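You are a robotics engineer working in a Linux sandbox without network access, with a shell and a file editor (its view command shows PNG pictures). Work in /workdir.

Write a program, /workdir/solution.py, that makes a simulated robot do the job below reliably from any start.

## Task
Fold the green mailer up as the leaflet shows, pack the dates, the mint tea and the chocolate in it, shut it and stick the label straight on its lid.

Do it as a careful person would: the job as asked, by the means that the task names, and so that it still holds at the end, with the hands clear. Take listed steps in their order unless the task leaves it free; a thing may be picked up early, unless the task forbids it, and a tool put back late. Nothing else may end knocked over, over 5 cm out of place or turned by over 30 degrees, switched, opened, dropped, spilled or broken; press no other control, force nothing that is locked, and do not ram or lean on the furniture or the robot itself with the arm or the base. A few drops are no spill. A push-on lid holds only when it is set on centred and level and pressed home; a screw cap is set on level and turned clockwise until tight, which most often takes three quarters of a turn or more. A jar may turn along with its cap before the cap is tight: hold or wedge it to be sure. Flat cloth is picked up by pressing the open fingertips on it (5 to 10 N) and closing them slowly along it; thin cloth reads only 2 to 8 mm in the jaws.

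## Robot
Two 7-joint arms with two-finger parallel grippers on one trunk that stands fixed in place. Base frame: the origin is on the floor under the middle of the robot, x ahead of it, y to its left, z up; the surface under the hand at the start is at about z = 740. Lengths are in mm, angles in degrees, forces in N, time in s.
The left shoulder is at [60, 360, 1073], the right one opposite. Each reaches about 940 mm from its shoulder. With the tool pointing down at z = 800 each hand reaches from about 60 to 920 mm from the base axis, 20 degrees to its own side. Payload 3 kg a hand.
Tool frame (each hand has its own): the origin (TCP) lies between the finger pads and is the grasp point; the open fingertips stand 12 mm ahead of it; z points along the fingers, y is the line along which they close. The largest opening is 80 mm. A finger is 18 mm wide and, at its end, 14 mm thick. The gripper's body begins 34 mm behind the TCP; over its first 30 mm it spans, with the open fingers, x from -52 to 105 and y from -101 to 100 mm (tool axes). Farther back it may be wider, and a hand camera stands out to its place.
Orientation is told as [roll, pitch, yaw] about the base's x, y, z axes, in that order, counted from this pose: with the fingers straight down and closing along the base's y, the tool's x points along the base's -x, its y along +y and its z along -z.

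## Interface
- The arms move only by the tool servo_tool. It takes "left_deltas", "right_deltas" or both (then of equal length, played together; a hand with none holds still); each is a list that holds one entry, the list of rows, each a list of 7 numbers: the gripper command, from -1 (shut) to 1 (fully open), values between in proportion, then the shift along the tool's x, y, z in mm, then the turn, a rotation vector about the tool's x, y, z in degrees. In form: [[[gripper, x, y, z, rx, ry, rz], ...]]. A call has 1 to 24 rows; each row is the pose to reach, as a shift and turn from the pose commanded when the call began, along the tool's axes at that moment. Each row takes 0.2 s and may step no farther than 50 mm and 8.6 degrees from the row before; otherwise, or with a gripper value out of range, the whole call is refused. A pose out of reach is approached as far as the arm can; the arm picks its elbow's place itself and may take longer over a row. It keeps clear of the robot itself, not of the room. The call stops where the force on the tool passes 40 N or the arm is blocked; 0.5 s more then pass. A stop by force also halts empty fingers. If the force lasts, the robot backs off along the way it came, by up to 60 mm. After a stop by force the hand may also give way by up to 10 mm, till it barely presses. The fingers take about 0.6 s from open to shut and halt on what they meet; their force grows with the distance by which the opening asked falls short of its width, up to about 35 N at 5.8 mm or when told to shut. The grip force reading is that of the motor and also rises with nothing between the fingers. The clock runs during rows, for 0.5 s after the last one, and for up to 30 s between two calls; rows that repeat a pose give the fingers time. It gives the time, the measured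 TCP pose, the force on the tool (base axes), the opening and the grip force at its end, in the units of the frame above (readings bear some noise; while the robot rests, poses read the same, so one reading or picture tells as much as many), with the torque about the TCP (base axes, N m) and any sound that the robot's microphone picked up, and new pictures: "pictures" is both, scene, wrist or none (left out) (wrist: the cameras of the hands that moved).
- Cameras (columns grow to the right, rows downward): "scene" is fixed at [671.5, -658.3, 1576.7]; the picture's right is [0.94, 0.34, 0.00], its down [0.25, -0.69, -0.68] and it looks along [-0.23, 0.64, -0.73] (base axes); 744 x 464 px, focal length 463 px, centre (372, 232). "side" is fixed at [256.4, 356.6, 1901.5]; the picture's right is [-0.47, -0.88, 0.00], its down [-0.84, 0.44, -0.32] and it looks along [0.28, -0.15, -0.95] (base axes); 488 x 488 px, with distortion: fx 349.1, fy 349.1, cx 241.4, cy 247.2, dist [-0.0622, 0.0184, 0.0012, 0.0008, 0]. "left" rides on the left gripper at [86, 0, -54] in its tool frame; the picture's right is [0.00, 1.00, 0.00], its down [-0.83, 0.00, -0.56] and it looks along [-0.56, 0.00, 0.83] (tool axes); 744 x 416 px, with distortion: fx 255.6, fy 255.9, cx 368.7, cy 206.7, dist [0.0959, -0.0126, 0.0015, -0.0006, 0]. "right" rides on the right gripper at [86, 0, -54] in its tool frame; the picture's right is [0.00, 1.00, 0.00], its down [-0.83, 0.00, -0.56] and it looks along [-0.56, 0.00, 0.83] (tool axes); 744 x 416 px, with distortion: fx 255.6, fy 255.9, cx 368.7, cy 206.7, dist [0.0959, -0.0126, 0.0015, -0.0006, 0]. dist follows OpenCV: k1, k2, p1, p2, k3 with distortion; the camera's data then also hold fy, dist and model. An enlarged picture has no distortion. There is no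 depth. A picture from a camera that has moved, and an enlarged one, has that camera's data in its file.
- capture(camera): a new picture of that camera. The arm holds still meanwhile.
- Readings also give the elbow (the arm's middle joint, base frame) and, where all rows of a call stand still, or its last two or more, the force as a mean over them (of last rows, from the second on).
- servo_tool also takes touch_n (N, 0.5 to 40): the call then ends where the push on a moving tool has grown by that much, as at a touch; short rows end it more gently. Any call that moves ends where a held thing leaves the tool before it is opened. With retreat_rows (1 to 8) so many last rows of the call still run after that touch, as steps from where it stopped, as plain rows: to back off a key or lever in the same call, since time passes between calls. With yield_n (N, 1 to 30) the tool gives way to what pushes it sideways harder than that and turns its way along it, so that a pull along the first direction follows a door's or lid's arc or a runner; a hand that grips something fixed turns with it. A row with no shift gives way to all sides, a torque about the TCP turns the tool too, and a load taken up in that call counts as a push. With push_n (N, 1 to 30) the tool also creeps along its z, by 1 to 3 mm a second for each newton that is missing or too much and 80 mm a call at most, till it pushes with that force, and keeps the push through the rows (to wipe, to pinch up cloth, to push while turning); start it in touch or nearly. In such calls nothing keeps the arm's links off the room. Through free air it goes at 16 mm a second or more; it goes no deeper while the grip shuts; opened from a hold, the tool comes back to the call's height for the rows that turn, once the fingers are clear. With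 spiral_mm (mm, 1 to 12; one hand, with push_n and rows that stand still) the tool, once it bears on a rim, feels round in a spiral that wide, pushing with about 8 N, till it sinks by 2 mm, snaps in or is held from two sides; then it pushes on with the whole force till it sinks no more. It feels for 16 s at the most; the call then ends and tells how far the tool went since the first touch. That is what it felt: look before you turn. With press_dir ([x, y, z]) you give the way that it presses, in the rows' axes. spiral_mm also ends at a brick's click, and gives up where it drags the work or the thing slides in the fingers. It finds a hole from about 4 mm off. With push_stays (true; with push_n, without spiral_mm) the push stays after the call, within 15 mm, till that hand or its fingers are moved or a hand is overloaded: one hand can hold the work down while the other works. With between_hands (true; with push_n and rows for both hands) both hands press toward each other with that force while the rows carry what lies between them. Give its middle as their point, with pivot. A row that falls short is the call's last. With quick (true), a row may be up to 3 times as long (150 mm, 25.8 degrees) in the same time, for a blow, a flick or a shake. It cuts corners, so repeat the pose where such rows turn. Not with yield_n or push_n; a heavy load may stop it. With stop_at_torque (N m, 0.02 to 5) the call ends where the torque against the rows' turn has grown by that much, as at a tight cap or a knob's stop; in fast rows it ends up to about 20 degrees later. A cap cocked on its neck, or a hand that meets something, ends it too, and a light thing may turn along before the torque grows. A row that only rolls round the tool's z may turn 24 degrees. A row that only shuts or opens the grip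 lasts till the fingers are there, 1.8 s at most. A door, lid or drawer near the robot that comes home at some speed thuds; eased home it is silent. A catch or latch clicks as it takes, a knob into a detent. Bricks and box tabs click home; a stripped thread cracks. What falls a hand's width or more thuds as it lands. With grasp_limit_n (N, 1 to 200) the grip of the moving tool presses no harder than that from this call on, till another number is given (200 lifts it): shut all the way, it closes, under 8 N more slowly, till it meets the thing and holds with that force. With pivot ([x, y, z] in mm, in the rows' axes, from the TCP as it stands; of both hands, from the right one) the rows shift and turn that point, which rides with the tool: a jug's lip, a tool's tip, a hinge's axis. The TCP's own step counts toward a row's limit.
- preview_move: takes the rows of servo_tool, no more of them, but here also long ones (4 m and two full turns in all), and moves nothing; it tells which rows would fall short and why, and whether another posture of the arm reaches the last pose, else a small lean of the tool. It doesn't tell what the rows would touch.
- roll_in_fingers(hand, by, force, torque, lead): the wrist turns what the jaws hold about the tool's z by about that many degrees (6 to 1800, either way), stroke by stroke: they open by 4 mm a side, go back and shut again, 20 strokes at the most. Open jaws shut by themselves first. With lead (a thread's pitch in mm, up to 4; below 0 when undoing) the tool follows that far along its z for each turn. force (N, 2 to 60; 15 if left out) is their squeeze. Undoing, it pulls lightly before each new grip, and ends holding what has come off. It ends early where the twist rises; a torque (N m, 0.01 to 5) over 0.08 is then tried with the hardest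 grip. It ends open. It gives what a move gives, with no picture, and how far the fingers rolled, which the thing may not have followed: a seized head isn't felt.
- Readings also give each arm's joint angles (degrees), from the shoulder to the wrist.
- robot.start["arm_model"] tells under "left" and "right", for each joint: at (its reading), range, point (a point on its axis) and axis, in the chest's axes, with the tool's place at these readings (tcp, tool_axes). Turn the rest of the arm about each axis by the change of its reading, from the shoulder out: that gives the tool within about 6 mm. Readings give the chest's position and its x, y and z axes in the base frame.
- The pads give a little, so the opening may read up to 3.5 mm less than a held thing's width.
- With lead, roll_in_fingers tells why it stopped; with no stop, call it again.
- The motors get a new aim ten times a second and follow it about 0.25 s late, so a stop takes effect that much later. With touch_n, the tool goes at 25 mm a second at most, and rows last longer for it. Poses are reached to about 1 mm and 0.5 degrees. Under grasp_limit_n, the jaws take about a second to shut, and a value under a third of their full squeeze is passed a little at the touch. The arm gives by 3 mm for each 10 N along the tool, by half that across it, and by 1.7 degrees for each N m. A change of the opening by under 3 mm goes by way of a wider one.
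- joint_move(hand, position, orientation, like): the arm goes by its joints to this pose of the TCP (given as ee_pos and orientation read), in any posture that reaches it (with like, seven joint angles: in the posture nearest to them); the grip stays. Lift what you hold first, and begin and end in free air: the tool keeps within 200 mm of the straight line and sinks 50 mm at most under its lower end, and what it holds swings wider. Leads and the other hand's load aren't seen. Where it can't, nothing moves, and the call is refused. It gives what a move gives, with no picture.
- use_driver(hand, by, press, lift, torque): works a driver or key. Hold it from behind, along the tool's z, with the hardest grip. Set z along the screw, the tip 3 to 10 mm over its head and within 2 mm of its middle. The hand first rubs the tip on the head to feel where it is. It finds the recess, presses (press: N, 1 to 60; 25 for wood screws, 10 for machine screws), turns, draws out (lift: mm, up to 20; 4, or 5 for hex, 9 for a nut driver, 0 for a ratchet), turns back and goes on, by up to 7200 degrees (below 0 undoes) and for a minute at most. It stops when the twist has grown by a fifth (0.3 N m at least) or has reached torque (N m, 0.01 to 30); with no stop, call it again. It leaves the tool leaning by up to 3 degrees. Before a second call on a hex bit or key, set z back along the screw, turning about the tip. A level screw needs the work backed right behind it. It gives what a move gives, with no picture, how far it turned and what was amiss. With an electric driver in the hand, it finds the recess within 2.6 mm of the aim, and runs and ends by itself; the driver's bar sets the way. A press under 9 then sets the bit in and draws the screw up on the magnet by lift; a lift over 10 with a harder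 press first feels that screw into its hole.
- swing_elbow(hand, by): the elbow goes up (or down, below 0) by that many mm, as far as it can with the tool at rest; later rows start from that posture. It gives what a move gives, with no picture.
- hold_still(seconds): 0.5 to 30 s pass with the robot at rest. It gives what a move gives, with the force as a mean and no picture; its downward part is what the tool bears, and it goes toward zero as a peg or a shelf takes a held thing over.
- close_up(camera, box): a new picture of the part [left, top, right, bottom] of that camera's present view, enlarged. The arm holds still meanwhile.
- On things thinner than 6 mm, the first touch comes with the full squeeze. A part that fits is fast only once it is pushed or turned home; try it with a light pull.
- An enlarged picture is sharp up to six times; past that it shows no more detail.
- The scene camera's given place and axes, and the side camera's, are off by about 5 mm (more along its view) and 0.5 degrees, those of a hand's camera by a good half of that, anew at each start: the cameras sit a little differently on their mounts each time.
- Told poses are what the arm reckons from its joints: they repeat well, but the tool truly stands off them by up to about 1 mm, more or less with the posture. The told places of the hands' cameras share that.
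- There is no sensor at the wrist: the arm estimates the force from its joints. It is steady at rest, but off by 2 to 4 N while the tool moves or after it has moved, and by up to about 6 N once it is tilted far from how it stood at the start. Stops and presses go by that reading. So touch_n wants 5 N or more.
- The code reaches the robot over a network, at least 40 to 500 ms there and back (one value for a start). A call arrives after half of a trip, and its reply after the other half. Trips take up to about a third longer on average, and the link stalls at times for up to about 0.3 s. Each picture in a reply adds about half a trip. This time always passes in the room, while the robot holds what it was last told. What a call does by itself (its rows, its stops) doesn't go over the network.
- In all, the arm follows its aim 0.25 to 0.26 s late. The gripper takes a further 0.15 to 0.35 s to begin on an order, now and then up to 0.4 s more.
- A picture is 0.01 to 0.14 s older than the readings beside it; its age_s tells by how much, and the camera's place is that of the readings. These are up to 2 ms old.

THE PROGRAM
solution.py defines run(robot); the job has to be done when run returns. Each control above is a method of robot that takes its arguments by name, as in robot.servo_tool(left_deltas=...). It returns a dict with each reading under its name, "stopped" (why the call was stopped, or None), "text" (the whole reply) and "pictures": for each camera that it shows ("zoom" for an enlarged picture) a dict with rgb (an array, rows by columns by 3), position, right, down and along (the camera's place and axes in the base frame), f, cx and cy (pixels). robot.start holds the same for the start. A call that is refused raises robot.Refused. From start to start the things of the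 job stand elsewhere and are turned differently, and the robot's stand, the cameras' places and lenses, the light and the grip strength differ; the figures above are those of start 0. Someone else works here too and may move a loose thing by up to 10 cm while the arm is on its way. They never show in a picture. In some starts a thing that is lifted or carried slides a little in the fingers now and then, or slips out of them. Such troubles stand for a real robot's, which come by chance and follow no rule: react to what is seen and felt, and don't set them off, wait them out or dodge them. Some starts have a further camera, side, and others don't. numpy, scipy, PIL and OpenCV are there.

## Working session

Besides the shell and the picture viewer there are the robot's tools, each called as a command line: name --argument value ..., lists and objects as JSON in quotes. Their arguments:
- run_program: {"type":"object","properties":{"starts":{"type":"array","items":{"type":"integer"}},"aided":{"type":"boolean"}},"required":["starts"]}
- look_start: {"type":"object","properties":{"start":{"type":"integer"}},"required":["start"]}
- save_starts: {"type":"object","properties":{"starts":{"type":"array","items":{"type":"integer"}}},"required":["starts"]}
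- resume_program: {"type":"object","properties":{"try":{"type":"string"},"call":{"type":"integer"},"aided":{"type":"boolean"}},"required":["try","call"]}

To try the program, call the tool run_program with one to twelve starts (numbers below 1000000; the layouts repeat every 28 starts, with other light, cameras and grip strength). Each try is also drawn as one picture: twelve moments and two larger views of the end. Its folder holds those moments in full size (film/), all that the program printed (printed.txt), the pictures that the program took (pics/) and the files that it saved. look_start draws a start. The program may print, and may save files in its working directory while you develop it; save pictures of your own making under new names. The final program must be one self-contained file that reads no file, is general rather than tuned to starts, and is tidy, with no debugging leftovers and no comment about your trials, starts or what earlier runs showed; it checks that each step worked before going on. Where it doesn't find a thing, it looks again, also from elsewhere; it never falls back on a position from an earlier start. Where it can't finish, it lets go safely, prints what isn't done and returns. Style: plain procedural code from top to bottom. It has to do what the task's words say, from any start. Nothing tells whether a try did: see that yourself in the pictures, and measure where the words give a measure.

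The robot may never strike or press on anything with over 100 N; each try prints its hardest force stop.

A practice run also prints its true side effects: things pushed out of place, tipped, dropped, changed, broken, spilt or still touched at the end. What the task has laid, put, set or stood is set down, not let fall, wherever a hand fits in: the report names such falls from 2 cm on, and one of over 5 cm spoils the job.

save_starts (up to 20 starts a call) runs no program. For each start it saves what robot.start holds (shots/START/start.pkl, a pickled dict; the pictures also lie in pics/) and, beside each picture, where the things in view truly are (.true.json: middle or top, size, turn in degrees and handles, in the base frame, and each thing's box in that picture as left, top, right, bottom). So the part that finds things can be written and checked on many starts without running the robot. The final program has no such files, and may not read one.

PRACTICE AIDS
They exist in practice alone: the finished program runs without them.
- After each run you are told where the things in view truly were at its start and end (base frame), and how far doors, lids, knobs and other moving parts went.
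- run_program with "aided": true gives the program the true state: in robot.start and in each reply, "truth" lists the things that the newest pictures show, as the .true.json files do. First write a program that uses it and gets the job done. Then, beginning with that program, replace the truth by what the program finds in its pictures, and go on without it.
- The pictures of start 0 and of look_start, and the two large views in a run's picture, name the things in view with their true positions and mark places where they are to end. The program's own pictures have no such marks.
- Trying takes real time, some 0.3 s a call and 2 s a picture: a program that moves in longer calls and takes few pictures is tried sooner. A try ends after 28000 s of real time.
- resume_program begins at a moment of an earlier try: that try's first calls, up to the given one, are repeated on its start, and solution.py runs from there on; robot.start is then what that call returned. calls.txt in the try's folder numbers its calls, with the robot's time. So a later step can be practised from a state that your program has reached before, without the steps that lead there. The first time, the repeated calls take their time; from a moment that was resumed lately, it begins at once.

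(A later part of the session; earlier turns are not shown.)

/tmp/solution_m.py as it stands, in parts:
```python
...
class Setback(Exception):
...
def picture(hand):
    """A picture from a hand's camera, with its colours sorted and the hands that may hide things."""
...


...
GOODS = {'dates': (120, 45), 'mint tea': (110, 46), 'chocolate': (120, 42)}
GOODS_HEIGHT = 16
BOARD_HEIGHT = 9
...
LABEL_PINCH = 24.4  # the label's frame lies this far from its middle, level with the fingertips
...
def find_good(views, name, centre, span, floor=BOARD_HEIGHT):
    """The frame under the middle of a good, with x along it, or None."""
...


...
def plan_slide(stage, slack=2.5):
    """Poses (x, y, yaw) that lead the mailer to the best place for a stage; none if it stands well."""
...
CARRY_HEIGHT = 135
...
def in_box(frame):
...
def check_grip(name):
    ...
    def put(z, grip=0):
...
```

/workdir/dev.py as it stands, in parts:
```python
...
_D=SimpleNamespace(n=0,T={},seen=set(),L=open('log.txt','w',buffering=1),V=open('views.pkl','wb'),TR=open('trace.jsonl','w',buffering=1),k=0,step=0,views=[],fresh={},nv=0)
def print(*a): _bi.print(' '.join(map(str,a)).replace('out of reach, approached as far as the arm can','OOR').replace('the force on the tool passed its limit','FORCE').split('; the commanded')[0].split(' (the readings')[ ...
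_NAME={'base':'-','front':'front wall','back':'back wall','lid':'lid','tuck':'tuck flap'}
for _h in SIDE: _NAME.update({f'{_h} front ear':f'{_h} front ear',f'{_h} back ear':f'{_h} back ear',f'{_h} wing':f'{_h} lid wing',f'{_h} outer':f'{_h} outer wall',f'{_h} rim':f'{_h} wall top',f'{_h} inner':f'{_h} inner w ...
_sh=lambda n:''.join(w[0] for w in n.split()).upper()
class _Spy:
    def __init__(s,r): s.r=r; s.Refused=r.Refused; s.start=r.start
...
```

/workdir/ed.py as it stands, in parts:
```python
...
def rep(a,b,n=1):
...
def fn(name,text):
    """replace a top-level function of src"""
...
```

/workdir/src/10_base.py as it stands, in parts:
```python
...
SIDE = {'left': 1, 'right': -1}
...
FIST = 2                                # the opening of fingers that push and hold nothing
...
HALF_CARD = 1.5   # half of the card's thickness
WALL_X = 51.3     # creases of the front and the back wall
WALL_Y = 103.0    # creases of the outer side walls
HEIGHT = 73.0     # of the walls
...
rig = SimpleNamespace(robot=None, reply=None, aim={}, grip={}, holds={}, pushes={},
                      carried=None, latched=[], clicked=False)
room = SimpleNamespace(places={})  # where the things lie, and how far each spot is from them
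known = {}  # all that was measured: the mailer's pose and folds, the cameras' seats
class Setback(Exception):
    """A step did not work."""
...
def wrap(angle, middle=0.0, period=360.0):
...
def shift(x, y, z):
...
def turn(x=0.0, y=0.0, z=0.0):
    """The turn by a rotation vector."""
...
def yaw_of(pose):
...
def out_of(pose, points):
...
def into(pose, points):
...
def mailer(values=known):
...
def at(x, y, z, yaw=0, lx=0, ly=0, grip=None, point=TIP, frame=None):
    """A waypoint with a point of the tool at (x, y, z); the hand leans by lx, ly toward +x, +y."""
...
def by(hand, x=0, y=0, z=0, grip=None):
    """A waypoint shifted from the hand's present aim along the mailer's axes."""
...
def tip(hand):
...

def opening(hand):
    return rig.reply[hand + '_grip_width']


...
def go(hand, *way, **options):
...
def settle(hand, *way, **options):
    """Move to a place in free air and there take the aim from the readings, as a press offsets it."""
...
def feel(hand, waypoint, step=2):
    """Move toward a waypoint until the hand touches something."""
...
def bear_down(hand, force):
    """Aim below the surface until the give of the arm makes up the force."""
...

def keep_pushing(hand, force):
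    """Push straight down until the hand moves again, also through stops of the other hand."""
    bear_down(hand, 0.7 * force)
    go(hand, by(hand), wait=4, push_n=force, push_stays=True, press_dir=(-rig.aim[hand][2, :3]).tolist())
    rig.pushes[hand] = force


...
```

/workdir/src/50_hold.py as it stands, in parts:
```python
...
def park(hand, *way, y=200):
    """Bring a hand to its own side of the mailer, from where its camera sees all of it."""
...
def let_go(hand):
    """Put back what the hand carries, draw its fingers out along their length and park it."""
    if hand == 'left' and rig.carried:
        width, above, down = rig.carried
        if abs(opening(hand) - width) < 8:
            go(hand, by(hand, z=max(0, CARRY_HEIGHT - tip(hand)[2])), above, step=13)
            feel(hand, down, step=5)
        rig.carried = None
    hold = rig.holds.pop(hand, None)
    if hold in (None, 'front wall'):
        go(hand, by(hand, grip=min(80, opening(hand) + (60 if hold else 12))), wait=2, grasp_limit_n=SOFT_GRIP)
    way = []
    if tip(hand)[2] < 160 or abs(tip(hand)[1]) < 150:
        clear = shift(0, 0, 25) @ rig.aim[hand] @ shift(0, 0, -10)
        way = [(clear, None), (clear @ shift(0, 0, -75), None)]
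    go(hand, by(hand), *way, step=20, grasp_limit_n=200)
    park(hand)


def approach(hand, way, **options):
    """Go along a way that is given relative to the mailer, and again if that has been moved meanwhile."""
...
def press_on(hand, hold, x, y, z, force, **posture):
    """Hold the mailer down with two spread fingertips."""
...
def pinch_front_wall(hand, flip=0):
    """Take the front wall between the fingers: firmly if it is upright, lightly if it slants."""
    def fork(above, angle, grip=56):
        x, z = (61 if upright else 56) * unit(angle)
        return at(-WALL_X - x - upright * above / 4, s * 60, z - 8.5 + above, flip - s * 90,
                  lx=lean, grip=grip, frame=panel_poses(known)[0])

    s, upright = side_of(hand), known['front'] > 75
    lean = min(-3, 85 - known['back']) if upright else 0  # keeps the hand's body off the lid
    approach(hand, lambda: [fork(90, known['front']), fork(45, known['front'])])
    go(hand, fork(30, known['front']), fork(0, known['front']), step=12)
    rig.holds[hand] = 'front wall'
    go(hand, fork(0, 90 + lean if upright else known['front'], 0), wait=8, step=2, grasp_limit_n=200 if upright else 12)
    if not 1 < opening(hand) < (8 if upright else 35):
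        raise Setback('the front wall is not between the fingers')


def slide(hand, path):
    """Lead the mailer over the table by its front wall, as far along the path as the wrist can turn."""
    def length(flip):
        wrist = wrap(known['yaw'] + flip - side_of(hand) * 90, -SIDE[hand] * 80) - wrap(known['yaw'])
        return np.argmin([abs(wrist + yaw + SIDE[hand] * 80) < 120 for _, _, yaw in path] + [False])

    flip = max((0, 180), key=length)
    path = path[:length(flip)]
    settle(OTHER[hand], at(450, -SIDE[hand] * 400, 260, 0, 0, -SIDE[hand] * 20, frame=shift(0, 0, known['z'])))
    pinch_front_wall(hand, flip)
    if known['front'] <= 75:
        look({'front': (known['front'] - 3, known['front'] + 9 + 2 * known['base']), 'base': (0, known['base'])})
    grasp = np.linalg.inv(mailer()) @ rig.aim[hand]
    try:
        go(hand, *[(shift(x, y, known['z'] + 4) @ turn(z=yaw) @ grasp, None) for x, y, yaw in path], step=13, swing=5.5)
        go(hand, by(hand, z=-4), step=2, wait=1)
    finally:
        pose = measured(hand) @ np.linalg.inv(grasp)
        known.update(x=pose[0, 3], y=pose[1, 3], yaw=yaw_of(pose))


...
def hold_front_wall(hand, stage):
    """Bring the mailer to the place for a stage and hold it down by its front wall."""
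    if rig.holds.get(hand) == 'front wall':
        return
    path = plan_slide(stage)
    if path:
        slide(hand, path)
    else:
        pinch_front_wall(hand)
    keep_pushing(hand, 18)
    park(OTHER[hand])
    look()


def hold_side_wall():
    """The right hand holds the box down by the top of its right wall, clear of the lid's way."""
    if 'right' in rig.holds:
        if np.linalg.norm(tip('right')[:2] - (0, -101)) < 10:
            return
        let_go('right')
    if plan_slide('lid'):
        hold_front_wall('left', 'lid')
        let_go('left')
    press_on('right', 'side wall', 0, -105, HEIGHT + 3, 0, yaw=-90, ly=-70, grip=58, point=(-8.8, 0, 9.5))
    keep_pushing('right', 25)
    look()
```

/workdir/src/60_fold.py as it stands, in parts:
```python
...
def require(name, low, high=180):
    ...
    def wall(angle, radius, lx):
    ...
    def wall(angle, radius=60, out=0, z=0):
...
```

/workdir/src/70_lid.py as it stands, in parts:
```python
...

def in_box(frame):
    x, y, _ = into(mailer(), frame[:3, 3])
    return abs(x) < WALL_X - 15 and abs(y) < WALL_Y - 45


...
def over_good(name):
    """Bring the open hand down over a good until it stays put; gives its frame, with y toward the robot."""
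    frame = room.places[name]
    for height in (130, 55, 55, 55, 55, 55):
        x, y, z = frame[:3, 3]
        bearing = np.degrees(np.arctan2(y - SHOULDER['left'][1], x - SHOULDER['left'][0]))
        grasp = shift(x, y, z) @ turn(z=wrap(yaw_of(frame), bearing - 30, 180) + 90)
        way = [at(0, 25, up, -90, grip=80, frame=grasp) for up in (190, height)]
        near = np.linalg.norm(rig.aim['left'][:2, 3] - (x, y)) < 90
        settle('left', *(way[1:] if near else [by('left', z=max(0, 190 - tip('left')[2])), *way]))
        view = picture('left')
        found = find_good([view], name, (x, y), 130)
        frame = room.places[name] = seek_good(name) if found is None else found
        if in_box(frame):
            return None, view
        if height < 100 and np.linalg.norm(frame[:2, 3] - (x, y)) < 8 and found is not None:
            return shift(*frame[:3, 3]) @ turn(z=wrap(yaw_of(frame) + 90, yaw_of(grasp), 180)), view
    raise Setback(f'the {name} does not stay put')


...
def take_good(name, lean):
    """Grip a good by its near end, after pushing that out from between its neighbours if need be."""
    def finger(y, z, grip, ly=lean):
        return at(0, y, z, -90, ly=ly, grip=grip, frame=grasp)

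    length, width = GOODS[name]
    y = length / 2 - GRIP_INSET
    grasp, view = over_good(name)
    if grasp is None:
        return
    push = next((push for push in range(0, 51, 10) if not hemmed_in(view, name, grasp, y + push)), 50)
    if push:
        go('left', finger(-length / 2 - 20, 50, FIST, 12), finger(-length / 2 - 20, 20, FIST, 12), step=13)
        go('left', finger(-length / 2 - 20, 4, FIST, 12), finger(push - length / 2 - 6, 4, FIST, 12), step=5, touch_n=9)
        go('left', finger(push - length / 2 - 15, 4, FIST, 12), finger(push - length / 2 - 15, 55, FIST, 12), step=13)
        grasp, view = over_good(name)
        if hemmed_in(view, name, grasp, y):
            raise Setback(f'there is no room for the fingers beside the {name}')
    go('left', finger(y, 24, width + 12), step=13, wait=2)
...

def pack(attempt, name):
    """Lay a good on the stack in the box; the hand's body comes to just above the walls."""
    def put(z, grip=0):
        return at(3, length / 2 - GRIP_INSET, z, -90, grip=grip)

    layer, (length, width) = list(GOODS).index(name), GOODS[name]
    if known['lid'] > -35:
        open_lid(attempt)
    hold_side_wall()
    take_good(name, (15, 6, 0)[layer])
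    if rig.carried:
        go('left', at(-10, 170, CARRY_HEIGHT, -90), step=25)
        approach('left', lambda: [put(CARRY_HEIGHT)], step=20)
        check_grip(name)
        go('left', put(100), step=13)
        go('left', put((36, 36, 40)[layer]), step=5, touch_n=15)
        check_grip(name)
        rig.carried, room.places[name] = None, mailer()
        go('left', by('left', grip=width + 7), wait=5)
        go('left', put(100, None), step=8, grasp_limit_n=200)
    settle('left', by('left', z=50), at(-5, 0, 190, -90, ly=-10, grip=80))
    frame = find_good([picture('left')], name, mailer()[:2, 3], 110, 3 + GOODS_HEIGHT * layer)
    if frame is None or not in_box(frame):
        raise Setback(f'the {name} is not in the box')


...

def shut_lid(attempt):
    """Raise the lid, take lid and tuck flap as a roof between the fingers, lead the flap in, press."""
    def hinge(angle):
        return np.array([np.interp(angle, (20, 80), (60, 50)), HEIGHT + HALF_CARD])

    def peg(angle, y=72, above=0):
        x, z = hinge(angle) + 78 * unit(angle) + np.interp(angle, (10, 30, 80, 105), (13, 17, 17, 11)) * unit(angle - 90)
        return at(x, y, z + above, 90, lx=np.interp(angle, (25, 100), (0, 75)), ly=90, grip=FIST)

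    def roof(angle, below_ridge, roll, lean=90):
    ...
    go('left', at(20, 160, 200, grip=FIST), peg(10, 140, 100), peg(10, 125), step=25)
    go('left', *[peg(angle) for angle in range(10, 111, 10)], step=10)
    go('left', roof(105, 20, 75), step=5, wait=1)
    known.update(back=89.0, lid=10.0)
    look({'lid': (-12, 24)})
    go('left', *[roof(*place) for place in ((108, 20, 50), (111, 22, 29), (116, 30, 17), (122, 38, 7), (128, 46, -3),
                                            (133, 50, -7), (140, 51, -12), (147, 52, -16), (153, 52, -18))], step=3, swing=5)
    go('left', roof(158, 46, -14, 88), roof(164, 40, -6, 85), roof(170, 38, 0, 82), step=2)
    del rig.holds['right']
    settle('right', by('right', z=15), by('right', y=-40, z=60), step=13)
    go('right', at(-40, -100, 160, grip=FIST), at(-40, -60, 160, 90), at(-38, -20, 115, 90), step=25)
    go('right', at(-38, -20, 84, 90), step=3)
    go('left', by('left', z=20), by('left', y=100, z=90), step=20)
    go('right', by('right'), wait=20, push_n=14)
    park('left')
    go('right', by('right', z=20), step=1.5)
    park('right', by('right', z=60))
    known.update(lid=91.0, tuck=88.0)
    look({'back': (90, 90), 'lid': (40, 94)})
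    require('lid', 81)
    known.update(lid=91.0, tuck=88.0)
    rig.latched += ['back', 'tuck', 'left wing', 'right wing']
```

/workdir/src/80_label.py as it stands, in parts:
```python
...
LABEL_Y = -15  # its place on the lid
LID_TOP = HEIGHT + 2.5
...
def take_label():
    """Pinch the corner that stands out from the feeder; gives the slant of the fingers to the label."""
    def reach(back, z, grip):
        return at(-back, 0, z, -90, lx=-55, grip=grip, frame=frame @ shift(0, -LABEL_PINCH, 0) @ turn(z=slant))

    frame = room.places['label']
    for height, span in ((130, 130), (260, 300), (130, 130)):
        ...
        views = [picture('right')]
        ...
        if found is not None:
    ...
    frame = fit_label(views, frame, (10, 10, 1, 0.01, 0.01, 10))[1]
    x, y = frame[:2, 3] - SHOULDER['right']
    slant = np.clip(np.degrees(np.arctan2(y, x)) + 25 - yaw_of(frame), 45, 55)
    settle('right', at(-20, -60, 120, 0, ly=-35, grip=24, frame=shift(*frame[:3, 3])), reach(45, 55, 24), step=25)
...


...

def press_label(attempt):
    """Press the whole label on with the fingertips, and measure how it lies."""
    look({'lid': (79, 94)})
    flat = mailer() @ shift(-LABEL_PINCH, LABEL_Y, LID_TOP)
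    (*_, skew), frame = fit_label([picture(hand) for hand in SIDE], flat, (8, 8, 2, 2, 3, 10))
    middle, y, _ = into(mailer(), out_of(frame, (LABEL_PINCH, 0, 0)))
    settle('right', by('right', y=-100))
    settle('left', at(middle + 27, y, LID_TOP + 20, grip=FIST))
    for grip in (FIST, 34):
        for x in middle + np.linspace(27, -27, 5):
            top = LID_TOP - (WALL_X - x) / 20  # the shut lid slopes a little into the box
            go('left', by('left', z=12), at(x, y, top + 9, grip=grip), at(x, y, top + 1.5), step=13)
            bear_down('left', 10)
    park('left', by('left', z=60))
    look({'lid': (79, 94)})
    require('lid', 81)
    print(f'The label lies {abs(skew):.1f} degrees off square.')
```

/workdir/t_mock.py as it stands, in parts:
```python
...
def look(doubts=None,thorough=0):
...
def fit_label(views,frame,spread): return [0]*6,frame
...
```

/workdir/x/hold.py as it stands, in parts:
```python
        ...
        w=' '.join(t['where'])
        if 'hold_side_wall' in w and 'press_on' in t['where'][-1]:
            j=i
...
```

```bash
cd /workdir; cat ed.py; cp -r src src_077; cat > /tmp/e.py <<'E'
exec(open('/workdir/ed.py').read())
rep("if hold in (None, 'front wall'):","if hold in (None, 'pinch'):")
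rep("rig.holds[hand] = 'front wall'","rig.holds[hand] = 'pinch'")
rep("if rig.holds.get(hand) == 'front wall':","if rig.holds.get(hand) == 'pinch':")
rep('''def slide(hand, path):
    """Lead the mailer over the table by its front wall, as far along the path as the wrist can turn."""
''','''def pinch_side_wall(hand):
    """Take a rolled side wall between the fingers, leaning away from the flaps folded over the box."""
    def fork(above, grip=40):
        return at(-22 - 0.7 * above, SIDE[hand] * 99.5, 60 + above, lx=-35, grip=grip)

    approach(hand, lambda: [fork(90), fork(45)])
    go(hand, fork(0), step=12)
    rig.holds[hand] = 'pinch'
    go(hand, fork(0, 0), wait=6, grasp_limit_n=20)
    if not 3 < opening(hand) < 15:
        raise Setback('the side wall is not between the fingers')


def slide(hand, path):
    """Lead the mailer over the table by a wall, as far along the path as the wrist can turn."""
''')
rep('''    pinch_front_wall(hand, flip)
    if known['front'] <= 75:''','''    if known['tuck'] > 30:
        pinch_side_wall(hand)
    else:
        pinch_front_wall(hand, flip)
    if known['front'] <= 75:''')
fn('hold_side_wall','''def hold_side_wall():
    """The right hand holds the box down by the top of its right wall, as far out of the lid's way as it can."""
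    def on_top():
        return np.linalg.norm(tip('right') - (0, -99, HEIGHT + 10)) < 9

    if 'right' in rig.holds:
        if on_top():
            return
        let_go('right')
    path = plan_slide('lid', 8 if known['tuck'] > 30 else 2.5)
    if path:
        slide('left', path)
        let_go('left')
        park('right')
    for y in (-103.3, -101):
        press_on('right', 'side wall', 0, y, HEIGHT + 3, 8, yaw=-90, ly=-70, grip=58, point=(-8.8, 0, 9.5))
        if on_top():
            keep_pushing('right', 25, 8)
            return look()
        let_go('right')
    raise Setback('the fingers missed the top of the right wall')
''')
rep('''def keep_pushing(hand, force):''','''def keep_pushing(hand, force, already=0):''')
rep("bear_down(hand, 0.7 * force)","bear_down(hand, 0.7 * force - already)")
rep('''at(x, y, top + 1.5), step=13)
            bear_down('left', 10)
''','''at(x, y, top + 3.5), step=13)
            bear_down('left', 10)
    go('left', by('left', x=-14), step=2, wait=2)  # draws the back wall upright, should it have swayed
''')
E
python3 /tmp/e.py; grep -n "^#1[79]\|^#23\|^#14" runs/077_start{97964,455264,863530,210539}/log.txt
```

```text
import glob
def rep(a,b,n=1):
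    hit=[f for f in sorted(glob.glob('/workdir/src/*.py'))+['/workdir/dev.py'] if a in open(f).read()]
    assert hit, 'NOT FOUND: '+a[:70]
    assert n!=1 or (len(hit)==1 and open(hit[0]).read().count(a)==1), 'MANY: '+a[:70]
    for f in hit: s=open(f).read(); open(f,'w').write(s.replace(a,b))
def fn(name,text):
    """replace a top-level function of src"""
    import re
    for f in sorted(glob.glob('/workdir/src/*.py')):
        s=open(f).read(); m=re.search(r'^def '+name+r'\(.*?(?=^\n\n\S|\Z)',s,re.S|re.M)
        if m:
            new=text.strip('\n')+'\n' if text.strip() else ''
            open(f,'w').write((s[:m.start()]+new+s[m.end():]+('\n' if m.end()==len(s) else '')).replace('\n\n\n\n\n','\n\n\n').replace('\n\n\n\n','\n\n\n')); return
    raise Exception('no '+name)
runs/077_start97964/log.txt:56:#14 [289] t=694 folding the tuck flap
runs/077_start97964/log.txt:67:#17 [348] t=841 packing the dates
runs/077_start97964/log.txt:73:#19 [384] t=928 packing the chocolate
runs/077_start97964/log.txt:88:#23 [464] t=1129 pressing the label down
runs/077_start455264/log.txt:49:#14 [258] t=563 folding the tuck flap
runs/077_start863530/log.txt:52:#14 [269] t=678 folding the tuck flap
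runs/077_start863530/log.txt:62:#17 [325] t=830 packing the dates
runs/077_start863530/log.txt:68:#19 [363] t=922 packing the chocolate
runs/077_start863530/log.txt:90:#23 [470] t=1192 pressing the label down
runs/077_start210539/log.txt:50:#14 [256] t=627 folding the tuck flap
runs/077_start210539/log.txt:61:#17 [315] t=778 packing the dates
runs/077_start210539/log.txt:73:#19 [379] t=928 packing the chocolate
runs/077_start210539/log.txt:95:#23 [487] t=1192 pressing the label down
```

```bash
cd /workdir; cat > /tmp/e.py <<'E'
exec(open('/workdir/ed.py').read())
rep("HEIGHT + 3, 8, yaw=-90","HEIGHT + 3, 17, yaw=-90")
rep("keep_pushing('right', 25, 8)","keep_pushing('right', 25, 17)")
fn('press_label','''def press_label(attempt):
    """Measure how the label lies, and press all of it on with the fingertips."""
    def press(x, grip):
        top = LID_TOP - (WALL_X - x) / 20  # the shut lid slopes a little into the box
        rest = [at(x, y, top + 9, grip=grip)] * (1 if grip == rig.grip['left'] else 4)
        go('left', by('left', z=12), *rest, at(x, y, top + 3.5), step=13)
        bear_down('left', 10)

    look({'lid': (79, 94)})
    flat = mailer() @ shift(-LABEL_PINCH, LABEL_Y, LID_TOP)
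    (*_, skew), frame = fit_label([picture(hand) for hand in SIDE], flat, (8, 8, 2, 2, 3, 10))
    middle, y, _ = into(mailer(), out_of(frame, (LABEL_PINCH, 0, 0)))
    settle('right', by('right', y=-100))
    settle('left', at(middle + 27, y, LID_TOP + 20, grip=FIST))
    for grip in (FIST, 34):
        for x in middle + np.linspace(27, -27, 5):
            press(x, grip)
    press(10, 80)
    go('left', by('left', x=-13), step=2, wait=2)  # draws the back wall upright, as it sways under the presses
    park('left', by('left', z=60))
    park('right')
    look({'lid': (79, 94)})
    require('lid', 81)
    print(f'The label lies {abs(skew):.1f} degrees off square.')
''')
rep('''def pack(attempt, name):''','''def look_into_box(name):
    """A good's frame as seen from straight above the left wall, if it is in or near the box."""
    settle('left', by('left', z=max(0, 150 - tip('left')[2])), at(-5, 14, 190, -90, grip=80))
    floor = 3 + GOODS_HEIGHT * list(GOODS).index(name)
    return find_good([picture('left')], name, out_of(mailer(), (0, 50, 0))[:2], 160, floor)


def lay_flat(name):
    """A good that has slipped may lean on the left wall: push its top off toward its foot, and down."""
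    def finger(beyond, z, grip=20):
        return at(np.clip(x, -20, 20), 100 + (beyond if y > 100 else -beyond), z, -90, grip=grip)

    frame = look_into_box(name)
    if frame is not None:
        room.places[name] = frame
        x, y, _ = into(mailer(), frame[:3, 3])
        if abs(x) < 70 and 15 < y < 165:
            go('left', finger(-50, 140), step=25)
            go('left', finger(-50, 80), finger(55, 80), finger(18, 90), step=5, touch_n=15)
            feel('left', finger(18, 34), step=4)
            go('left', finger(18, 100), step=13)
            frame = look_into_box(name)
    return frame


def pack(attempt, name):''')
rep('''    take_good(name, (15, 6, 0)[layer])
    if rig.carried:
        go('left', at(-10, 170, CARRY_HEIGHT, -90), step=25)
        approach('left', lambda: [put(CARRY_HEIGHT)], step=20)
        check_grip(name)
        go('left', put(100), step=13)
        go('left', put((36, 36, 40)[layer]), step=5, touch_n=15)
        check_grip(name)
        rig.carried, room.places[name] = None, mailer()
        go('left', by('left', grip=width + 7), wait=5)
        go('left', put(100, None), step=8, grasp_limit_n=200)
    settle('left', by('left', z=50), at(-5, 0, 190, -90, ly=-10, grip=80))
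    frame = find_good([picture('left')], name, mailer()[:2, 3], 110, 3 + GOODS_HEIGHT * layer)
    if frame is None or not in_box(frame):
''','''    if attempt and in_box(lay_flat(name)):
        return
    take_good(name, (15, 6, 0)[layer])
    go('left', at(-10, 170, CARRY_HEIGHT, -90), step=25)
    approach('left', lambda: [put(CARRY_HEIGHT)], step=20)
    check_grip(name)
    go('left', put(100), step=13)
    go('left', put((36, 36, 40)[layer]), step=5, touch_n=15)
    check_grip(name)
    rig.carried = None
    go('left', by('left', grip=width + 7), wait=5)
    go('left', put(100, None), step=8, grasp_limit_n=200)
    if not in_box(look_into_box(name)):
''')
fn('in_box','''def in_box(frame):
    return frame is not None and all(abs(into(mailer(), frame[:3, 3])[:2]) < (WALL_X - 15, WALL_Y - 55))
''')
rep('''        if in_box(frame):
            return None, view
''','''        if all(abs(into(mailer(), frame[:3, 3])[:2]) < (WALL_X, WALL_Y + 30)):
            raise Setback(f'the {name} lies on the box')
''')
rep('''    if grasp is None:
        return
''','')
E
python3 /tmp/e.py
cat > x/drop.py <<'E'

# dev: let goods go at given places
_DROPS={'dates':[(0,150),(0,125)],'mint tea':[(-5,175),(0,105)],'chocolate':[(-10,195),(0,140),(3,80)]}
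_take=take_good
def take_good(name,lean):
    _take(name,lean)
    if _DROPS[name]:
        x,y=_DROPS[name].pop(0)
        go('left', at(x, max(y,170), CARRY_HEIGHT, -90), at(x, y, CARRY_HEIGHT, -90), step=25, wait=2)
        go('left', by('left',grip=70), wait=8); rig.robot.capture(camera='scene'); rig.robot.capture(camera='left')
        print('DROP',name,x,y,_gd(name)); raise Setback('dropped')
def _gd(name):
    t=_D.T.get(name); return t and (into(mailer(),t['centre']).round().tolist(),round(wrap(t['yaw']-known['yaw'])),t.get('tilt'))
_lib=look_into_box
def look_into_box(name):
    r=_lib(name); print('  into box',f'v{_D.nv-1}',None if r is None else into(mailer(),r[:3,3]).round().tolist(),_gd(name)); return r
E
python3 mk.py from=077_start97964:17 add=x/drop.py
```

```text
resume 077_start97964 call 348
```

resume_program --try "077_start97964" --call 348 --aided true

```text
start 97964: the program ran to its end; ended at 1718 s after 408 calls; force stops 2, the hardest at 48 N; side effects: parcel tea broken; parcel tea was dropped, not set down; parcel chocolate was dropped, not set down; mint tea was let fall 6 cm into its place; chocolate was let fall 9 cm into its place; picture: runs/078_start97964/film.png
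truly, at the start (base frame, mm): green mailer middle [592.0, 91.0, 741.0], turned -119.0 degrees; dates middle [620.0, 380.0, 757.0], turned -153.0 degrees; green mailer inside top [595.0, 90.0, 743.0], turned -119.0 degrees; mint tea middle [582.0, 456.0, 757.0], turned -153.0 degrees; chocolate middle [544.0, 532.0, 757.0], turned -153.0 degrees; label middle [625.0, -308.0, 815.0], turned -108.0 degrees; green mailer right outer wall middle [524.0, -31.0, 741.0], turned to -0.0 degrees (shut 90.0, open 0.0); green mailer right back ear middle [608.0, -58.0, 741.0], turned to 0.0 degrees (shut 90.0, open 0.0); green mailer right wall top middle [505.0, -66.0, 741.0], turned to 0.0 degrees (shut 90.0, open 0.0); green mailer right inner wall middle [486.0, -100.0, 741.0], turned to 0.0 degrees (shut 90.0, open 0.0); green mailer right front ear middle [457.0, 26.0, 741.0], turned to -0.0 degrees (shut 90.0, open 0.0); green mailer back wall middle [669.0, 49.0, 741.0], turned to -0.0 degrees (shut 90.0, open 0.0); green mailer right lid wing middle [686.0, -96.0, 741.0], turned to 0.0 degrees (shut 90.0, open 0.0); green mailer front wall middle [515.0, 134.0, 741.0], turned to -0.0 degrees (shut 90.0, open 0.0); green mailer lid middle [745.0, 7.0, 741.0], turned to -0.0 degrees (shut 90.0, open 0.0); green mailer left back ear middle [727.0, 157.0, 741.0], turned to 0.0 degrees (shut 90.0, open 0.0)
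truly, at the end (base frame, mm): green mailer middle [600.0, -11.0, 741.0], turned -117.0 degrees; dates middle [592.0, -19.0, 751.0], turned -119.0 degrees; green mailer inside top [604.0, -13.0, 743.0], turned -117.0 degrees; mint tea middle [613.0, 14.0, 766.0], turned 56.0 degrees; chocolate middle [613.0, 12.0, 780.0], turned 52.0 degrees; label middle [625.0, -308.0, 815.0], turned -108.0 degrees; green mailer right wall top middle [554.0, -100.0, 815.0], turned to 90.2 degrees (shut 90.0, open 0.0); green mailer right lid wing middle [554.0, -89.0, 817.0], turned to 92.5 degrees (shut 90.0, open 0.0); green mailer left wall top middle [646.0, 78.0, 815.0], turned to 83.7 degrees (shut 90.0, open 0.0); green mailer left lid wing middle [638.0, 74.0, 817.0], turned to 89.4 degrees (shut 90.0, open 0.0); green mailer right outer wall middle [553.0, -103.0, 778.0], turned to 89.6 degrees (shut 90.0, open 0.0); green mailer left front ear middle [616.0, 94.0, 779.0], turned to 89.4 degrees (shut 90.0, open 0.0); green mailer right front ear middle [525.0, -85.0, 779.0], turned to 89.4 degrees (shut 90.0, open 0.0); green mailer right inner wall middle [556.0, -96.0, 779.0], turned to 89.3 degrees (shut 90.0, open 0.0); green mailer right back ear middle [580.0, -113.0, 776.0], turned to 89.5 degrees (shut 90.0, open 0.0); green mailer left outer wall middle [647.0, 81.0, 778.0], turned to 89.7 degrees (shut 90.0, open 0.0)
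truly, parts that move: green mailer right outer wall turns from 90 (shut) to 0 (open) degrees: -0 at the start, -0.2 to 90.5 on the way, 89.6 at the end; green mailer right back ear turns from 90 (shut) to 0 (open) degrees: 0 at the start, -27.8 to 143.2 on the way, 89.5 at the end; green mailer right wall top turns from 90 (shut) to 0 (open) degrees: 0 at the start, -0.1 to 95 on the way, 90.2 at the end; green mailer right inner wall turns from 90 (shut) to 0 (open) degrees: 0 at the start, -0.1 to 109.4 on the way, 89.3 at the end; green mailer right front ear turns from 90 (shut) to 0 (open) degrees: -0 at the start, -15.9 to 149.3 on the way, 89.4 at the end; green mailer back wall turns from 90 (shut) to 0 (open) degrees: -0 at the start, -0 to 148.1 on the way, 90.8 at the end; green mailer right lid wing turns from 90 (shut) to 0 (open) degrees: 0 at the start, 0 to 158.9 on the way, 92.5 at the end; green mailer front wall turns from 90 (shut) to 0 (open) degrees: -0 at the start, -0 to 143.7 on the way, 83 at the end
```

```bash
cd /workdir; cut -c1-190 runs/078_start97964/log.txt | grep -v "feel:\|^  \[.* q\.9"
```

```text
#17 [348] t=842 packing the dates
DROP dates 0 150 ([-0.0, 205.0, 8.0], -89, 180)
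Setback in packing the dates: dropped
  T F=83 B=83 L=-55 LW=96 LO=90 LR=87 LI=92 RFE=89 RBE=89 RW=93 RO=90 RR=86 RI=93
  dates v8 NONE [529.0, 234.0, 748.0]
  into box v8 None ([1.0, 209.0, 8.0], -89, 180)
  dates v9 NONE [529.0, 234.0, 748.0]
  dates v10 err [1.3, 4.3, 9.0, 0.0]
  dates v11 err [0.0, 6.9, 9.0, 0.0]
DROP dates 0 125 ([-0.0, 72.0, 54.0], -90, 128)
Setback in packing the dates: dropped
  T T=54 LFE=89
  dates v18 err [6.0, -7.0, -43.0, -13.0]
  into box v18 [4.0, 65.0, 3.0] ([-2.0, 71.0, 54.0], -90, 129)
  into box v19 [-2.0, 4.0, 3.0] ([-1.0, 5.0, 11.0], -90, 180)
  T LBE=89 LW=99
#18 [421] t=1001 packing the mint tea
DROP mint tea -5 175 ([-4.0, 140.0, 47.0], 90, 52)
Setback in packing the mint tea: dropped
  ![438] ['clear_away:1692', 'clear_away:1588', 'let_go:785', 'park:766', 'raise_elbow:253'] ['left hand OOR: row 1']
  [452] v27 q.88(256) (524,23,-1) err(0.8,-1.2,-0.3)
  mint tea v28 NONE [523.0, 164.0, 786.0]
  into box v28 None ([-4.0, 141.0, 46.0], 90, 50)
  mint tea v29 NONE [523.0, 164.0, 786.0]
  mint tea v30 NONE [523.0, 164.0, 786.0]
  mint tea v31 err [6.0, -4.2, -29.0, 15.0]
  mint tea v32 err [0.8, -14.6, -29.0, -1.0]
Setback in packing the mint tea: the mint tea lies on the box
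  ![467] ['clear_away:1692', 'clear_away:1588', 'let_go:785', 'park:766', 'raise_elbow:253'] ['left hand OOR: row 1']
  mint tea v39 NONE [523.0, 164.0, 785.0]
  into box v39 None ([-4.0, 145.0, 45.0], 90, 47)
  mint tea v40 err [3.4, -12.3, -28.0, 5.0]
Setback in packing the mint tea: the mint tea lies on the box
  T RR=89 RI=90
  ![491] ['clear_away:1692', 'clear_away:1588', 'let_go:785', 'park:766', 'raise_elbow:253'] ['left hand OOR: row 1']
  mint tea v47 NONE [524.0, 179.0, 748.0]
  into box v47 None ([-4.0, 163.0, 8.0], 90, 0)
  mint tea v48 err [-0.2, 1.3, 9.0, 1.0]
  mint tea v49 err [-0.2, 3.9, 9.0, 1.0]
DROP mint tea 0 105 ([1.0, 64.0, 59.0], 89, 38)
Setback in packing the mint tea: dropped
  ![525] ['clear_away:1692', 'clear_away:1588', 'let_go:785', 'park:766', 'raise_elbow:253'] ['left hand OOR: row 1']
  mint tea v56 err [5.3, -2.2, -32.0, -10.0]
  into box v56 [6.0, 61.0, 19.0] ([1.0, 63.0, 59.0], 90, 38)
  into box v57 [2.0, 39.0, 19.0] ([1.0, 40.0, 27.0], 91, 0)
#19 [550] t=1266 packing the chocolate
DROP chocolate -10 195 ([-11.0, 153.0, 45.0], 91, 41)
Setback in packing the chocolate: dropped
  ![567] ['clear_away:1692', 'clear_away:1588', 'let_go:785', 'park:766', 'raise_elbow:253'] ['left hand OOR: row 1']
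  chocolate v66 NONE [516.0, 168.0, 784.0]
  into box v66 None ([-12.0, 155.0, 44.0], 90, 40)
  chocolate v67 NONE [516.0, 168.0, 784.0]
  chocolate v68 NONE [516.0, 168.0, 784.0]
  chocolate v69 err [6.9, -7.2, -27.0, 12.0]
  chocolate v70 err [-0.9, -8.5, -27.0, -2.0]
DROP chocolate 0 140 ([1.0, 168.0, 8.0], 90, 0)
Setback in packing the chocolate: dropped
  ![605] ['clear_away:1692', 'clear_away:1588', 'let_go:785', 'park:766', 'raise_elbow:253'] ['left hand OOR: row 1']
  chocolate v77 NONE [529.0, 180.0, 748.0]
  into box v77 None ([2.0, 170.0, 8.0], 90, 0)
  chocolate v78 err [0.4, 5.5, 9.0, 0.0]
  chocolate v79 err [0.4, 8.1, 9.0, 0.0]
  heard[632] ['take_good:1713'] thud
DROP chocolate 3 80 ([2.0, 30.0, 43.0], 91, 0)
Setback in packing the chocolate: dropped
  ![639] ['clear_away:1692', 'clear_away:1588', 'let_go:785', 'park:766', 'raise_elbow:253'] ['left hand OOR: row 1']
  into box v86 [2.0, 29.0, 35.0] ([1.0, 30.0, 43.0], 91, 0)
  into box v87 [2.0, 29.0, 35.0] ([1.0, 31.0, 43.0], 91, 0)
#20 [664] t=1507 changing hands
  ![668] ['free_hands:1553', 'let_go:785', 'park:766', 'raise_elbow:253'] ['left hand OOR: row 1']
#21 [674] t=1526 shutting the lid
  ![698] ['shut_lid:1445'] stopped in row 11 (right hand): FORCE at 42 N
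Setback in shutting the lid: stopped in row 11 (right hand): FORCE at 42 N
  T L=73 T=100 LW=88 LR=85 LI=96
  ![704] ['clear_away:1692', 'clear_away:1588', 'let_go:785', 'park:766', 'raise_elbow:253'] ['left hand OOR: row 1']
  [710] v97 q.60(79 L T LW RW)>.65(115 L T LW RW)>.82(318 T) (514,9,2) err(-0.4,-0.9,-0.4) LW=60/89 LI=90/95 RW=87/93
  ![715] ['shut_lid:1433', 'hold_side_wall:901', 'slide:848', 'pinch_side_wall:831'] stopped in row 5 (left hand): FORCE at 48 N
Setback in shutting the lid: stopped in row 5 (left hand): FORCE at 48 N
  T B=91 L=53 T=102
  [725] v101 q.79(294 LW RW)>.94(403) (536,4,-3) err(-0.1,-1.1,-0.4)
  [729] v103 q.86(291) (535,4,-4) err(-0.7,-0.7,-0.7) LI=90/96
Setback in shutting the lid: the side wall is not between the fingers
  T L=57
  ![739] ['clear_away:1692', 'clear_away:1588', 'let_go:785', 'park:766', 'raise_elbow:253'] ['left hand OOR: row 1']
  [742] v105 q.84(288) (568,-1,-14) err(-0.2,-1.5,-0.4)
  [746] v107 q.87(261) (569,-1,-14) err(0.5,-0.9,-0.4) LI=90/96
Setback in shutting the lid: the side wall is not between the fingers
GAVE UP
END t= 1717.7
```

```bash
cd /workdir; python3 - <<'E'
import json,glob
for d in sorted(glob.glob('runs/077*')):
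    T=[json.loads(l) for l in open(d+'/trace.jsonl')]
    print(d[-8:],[(round(t['right_ee_pos'][2]-752),round(t['right_contact_force'][2])) for t in T if t['step']==21 and len(t['where'])==1 and 'shut' in t['where'][0]][-7:])
E
cat > /tmp/e.py <<'E'
exec(open('/workdir/ed.py').read())
fn('look_into_box','''def look_into_box(name):
    """Where a good lies in the mailer's frame, as seen from straight above the left wall."""
    settle('left', by('left', z=max(0, 150 - tip('left')[2])), at(-5, 45, 170, -90, ly=-22, grip=80))
    frame = find_good([picture('left')], name, out_of(mailer(), (0, 60, 0))[:2], 170, floor_for(name))
    if frame is None:
        return np.inf, np.inf
    room.places[name] = frame
    return into(mailer(), frame[:3, 3])[:2]
''')
fn('in_box','''def floor_for(name):
    return 2 * HALF_CARD + GOODS_HEIGHT * list(GOODS).index(name)
''')
fn('lay_flat','''def set_right(name):
    """Push a good that leans on the wall toward its foot, and drag one in the box clear of the flaps' way.

    Tells whether it then lies in the box.
    """
    def sweep(beyond, z):
        return at(np.clip(x, -20, 20), 100 + (beyond if y > 100 else -beyond), z, -90, grip=20)

    def fingertip(x, y, z):  # the hand is rolled so that one finger reaches deep into the box
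        return at(np.clip(x, -22, 22), y + 25, z, ly=-30, grip=80, point=(0, -54, 12))

    x, y = look_into_box(name)
    if abs(x) < 70 and 45 < y < 162:
        go('left', sweep(-50, 140), step=25)
        go('left', sweep(-50, 80), sweep(55, 80), step=5)
        x, y = look_into_box(name)
    for _ in range(3):
        if abs(x) > WALL_X or abs(y) > 45:
            return False
        if abs(x - 3) < 13 and abs(y) + GOODS[name][0] / 2 < 80:
            return True
        top = floor_for(name) + GOODS_HEIGHT
        settle('left', fingertip(x, y, 130), fingertip(x, y, 90), step=25)
        go('left', fingertip(x, y, top + 6), step=8)
        go('left', *[by('left')] * 10, fingertip(3, 0, top + 6), step=4, push_n=6, press_dir=downward('left'))
        x, y = look_into_box(name)
    return False
''')
rep('''    if attempt and in_box(lay_flat(name)):''','''    if attempt and set_right(name):''')
rep('''    if not in_box(look_into_box(name)):''','''    if not set_right(name):''')
rep("press_dir=(-rig.aim[hand][2, :3]).tolist())","press_dir=downward(hand))")
rep('''def opening(hand):''','''def downward(hand):
    return (-rig.aim[hand][2, :3]).tolist()


def opening(hand):''')
rep('''        x, y, z = frame[:3, 3]
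        bearing''','''        x, y = frame[:2, 3]
        bearing''')
rep("grasp = shift(x, y, z) @ turn(z=wrap(yaw_of(frame), bearing","grasp = shift(x, y, known['z'] + BOARD_HEIGHT) @ turn(z=wrap(yaw_of(frame), bearing")
rep('''    if path:
        slide('left', path)''','''    if path and known['lid'] < 20:
        slide('left', path)''')
rep('''def shut_lid(attempt):
    """Raise the lid, take lid and tuck flap as a roof between the fingers, lead the flap in, press."""''','''def lead_lid_in():
    """Raise the lid, take lid and tuck flap as a roof between the fingers and lead the flap into the box."""''')
rep('''    del rig.holds['right']
    settle('right', by('right', z=15), by('right', y=-40, z=60), step=13)
''','''    del rig.holds['right']
    settle('right', by('right', z=15), by('right', y=-40, z=60), step=13)


def shut_lid(attempt):
    """The right hand takes the lid over from the left one and presses it home."""
    if known['lid'] < 60:
        lead_lid_in()
''')
rep("go('right', at(-38, -20, 84, 90), step=3)","go('right', at(-38, -20, 84, 90), step=3, touch_n=20)")
E
python3 /tmp/e.py; sed -i "s/^_DROPS=.*/_DROPS={'dates':[(-5,180),(-12,88)],'mint tea':[(-5,175),(0,105)],'chocolate':[(-10,195),(-14,80)]}/; s/None if r is None else into(mailer(),r\[:3,3\]).round().tolist()/np.round(r).tolist()/" x/drop.py;  python3 mk.py from=077_start97964:17 add=x/drop.py
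```

```text
rt210539 [(128, 2), (161, -2), (115, -2), (85, -1), (85, -2), (72, 13), (86, -1)]
rt290616 [(127, -1), (160, 0), (115, 2), (84, 2), (84, 0), (72, 14), (85, -2)]
rt455264 []
rt459806 [(126, -3), (161, -2), (115, 0), (84, 0), (84, -1), (72, 14), (85, -2)]
rt471522 [(127, 2), (160, 1), (116, 1), (85, 4), (85, 3), (72, 14), (86, 0)]
art56009 [(128, 1), (160, 0), (114, 1), (84, 4), (84, 2), (72, 14), (87, 0)]
rt660691 [(128, 3), (160, -1), (115, 2), (84, 4), (84, 2), (72, 13), (87, 1)]
rt685028 [(127, -1), (160, 1), (115, 1), (85, 3), (85, 1), (72, 13), (87, 0)]
rt857234 [(126, -1), (160, 0), (115, 0), (84, 0), (84, 0), (72, 14), (86, 0)]
rt863530 [(127, 2), (159, 1), (114, 0), (84, 2), (84, 2), (72, 13), (86, 1)]
rt975414 [(128, -3), (160, -1), (115, 0), (84, 1), (84, 0), (72, 15), (87, -3)]
art97964 [(124, -4), (160, -1), (115, 1), (85, 2), (85, 0), (72, 14), (85, -2)]
resume 077_start97964 call 348
```

resume_program --try "077_start97964" --call 348 --aided true

```text
start 97964: the program ran to its end; ended at 1954 s after 504 calls; force stops 4, the hardest at 47 N; side effects: parcel dates was dropped, not set down; parcel chocolate was dropped, not set down; dates was let fall 11 cm into its place; chocolate was let fall 11 cm into its place; picture: runs/079_start97964/film.png
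truly, at the start (base frame, mm): green mailer middle [592.0, 91.0, 741.0], turned -119.0 degrees; dates middle [620.0, 380.0, 757.0], turned -153.0 degrees; green mailer inside top [595.0, 90.0, 743.0], turned -119.0 degrees; mint tea middle [582.0, 456.0, 757.0], turned -153.0 degrees; chocolate middle [544.0, 532.0, 757.0], turned -153.0 degrees; label middle [625.0, -308.0, 815.0], turned -108.0 degrees; green mailer right outer wall middle [524.0, -31.0, 741.0], turned to -0.0 degrees (shut 90.0, open 0.0); green mailer right back ear middle [608.0, -58.0, 741.0], turned to 0.0 degrees (shut 90.0, open 0.0); green mailer right wall top middle [505.0, -66.0, 741.0], turned to 0.0 degrees (shut 90.0, open 0.0); green mailer right inner wall middle [486.0, -100.0, 741.0], turned to 0.0 degrees (shut 90.0, open 0.0); green mailer right front ear middle [457.0, 26.0, 741.0], turned to -0.0 degrees (shut 90.0, open 0.0); green mailer back wall middle [669.0, 49.0, 741.0], turned to -0.0 degrees (shut 90.0, open 0.0); green mailer right lid wing middle [686.0, -96.0, 741.0], turned to 0.0 degrees (shut 90.0, open 0.0); green mailer front wall middle [515.0, 134.0, 741.0], turned to -0.0 degrees (shut 90.0, open 0.0); green mailer lid middle [745.0, 7.0, 741.0], turned to -0.0 degrees (shut 90.0, open 0.0); green mailer left back ear middle [727.0, 157.0, 741.0], turned to 0.0 degrees (shut 90.0, open 0.0)
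truly, at the end (base frame, mm): green mailer middle [514.0, 26.0, 741.0], turned -81.0 degrees; dates middle [514.0, 26.0, 751.0], turned 99.0 degrees; green mailer inside top [518.0, 27.0, 743.0], turned -81.0 degrees; mint tea middle [543.0, 27.0, 765.0], turned 99.0 degrees; chocolate middle [506.0, 19.0, 767.0], turned 99.0 degrees; label middle [625.0, -308.0, 815.0], turned -108.0 degrees; green mailer left lid wing middle [526.0, 132.0, 865.0], turned to 67.2 degrees (shut 90.0, open 0.0); green mailer right lid wing middle [555.0, -59.0, 865.0], turned to 92.4 degrees (shut 90.0, open 0.0); green mailer right wall top middle [530.0, -73.0, 814.0], turned to 94.6 degrees (shut 90.0, open 0.0); green mailer left wall top middle [497.0, 125.0, 814.0], turned to 94.5 degrees (shut 90.0, open 0.0); green mailer right front ear middle [499.0, -78.0, 778.0], turned to 89.4 degrees (shut 90.0, open 0.0); green mailer right outer wall middle [530.0, -76.0, 778.0], turned to 89.6 degrees (shut 90.0, open 0.0); green mailer left outer wall middle [497.0, 128.0, 778.0], turned to 89.6 degrees (shut 90.0, open 0.0); green mailer right inner wall middle [529.0, -69.0, 778.0], turned to 84.8 degrees (shut 90.0, open 0.0); green mailer left back ear middle [525.0, 129.0, 776.0], turned to 89.5 degrees (shut 90.0, open 0.0); green mailer left inner wall middle [498.0, 121.0, 778.0], turned to 84.9 degrees (shut 90.0, open 0.0)
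truly, parts that move: green mailer right outer wall turns from 90 (shut) to 0 (open) degrees: -0 at the start, -0 to 90.4 on the way, 89.6 at the end; green mailer right back ear turns from 90 (shut) to 0 (open) degrees: 0 at the start, 0 to 91.2 on the way, 89.5 at the end; green mailer right wall top turns from 90 (shut) to 0 (open) degrees: 0 at the start, 0 to 94.8 on the way, 94.6 at the end; green mailer right inner wall turns from 90 (shut) to 0 (open) degrees: 0 at the start, 0 to 92.9 on the way, 84.8 at the end; green mailer right front ear turns from 90 (shut) to 0 (open) degrees: -0 at the start, -0 to 91.2 on the way, 89.4 at the end; green mailer back wall turns from 90 (shut) to 0 (open) degrees: -0 at the start, -0 to 91 on the way, 90.5 at the end; green mailer right lid wing turns from 90 (shut) to 0 (open) degrees: 0 at the start, 0 to 93.1 on the way, 92.4 at the end; green mailer front wall turns from 90 (shut) to 0 (open) degrees: -0 at the start, -0 to 85.1 on the way, 85.1 at the end
```

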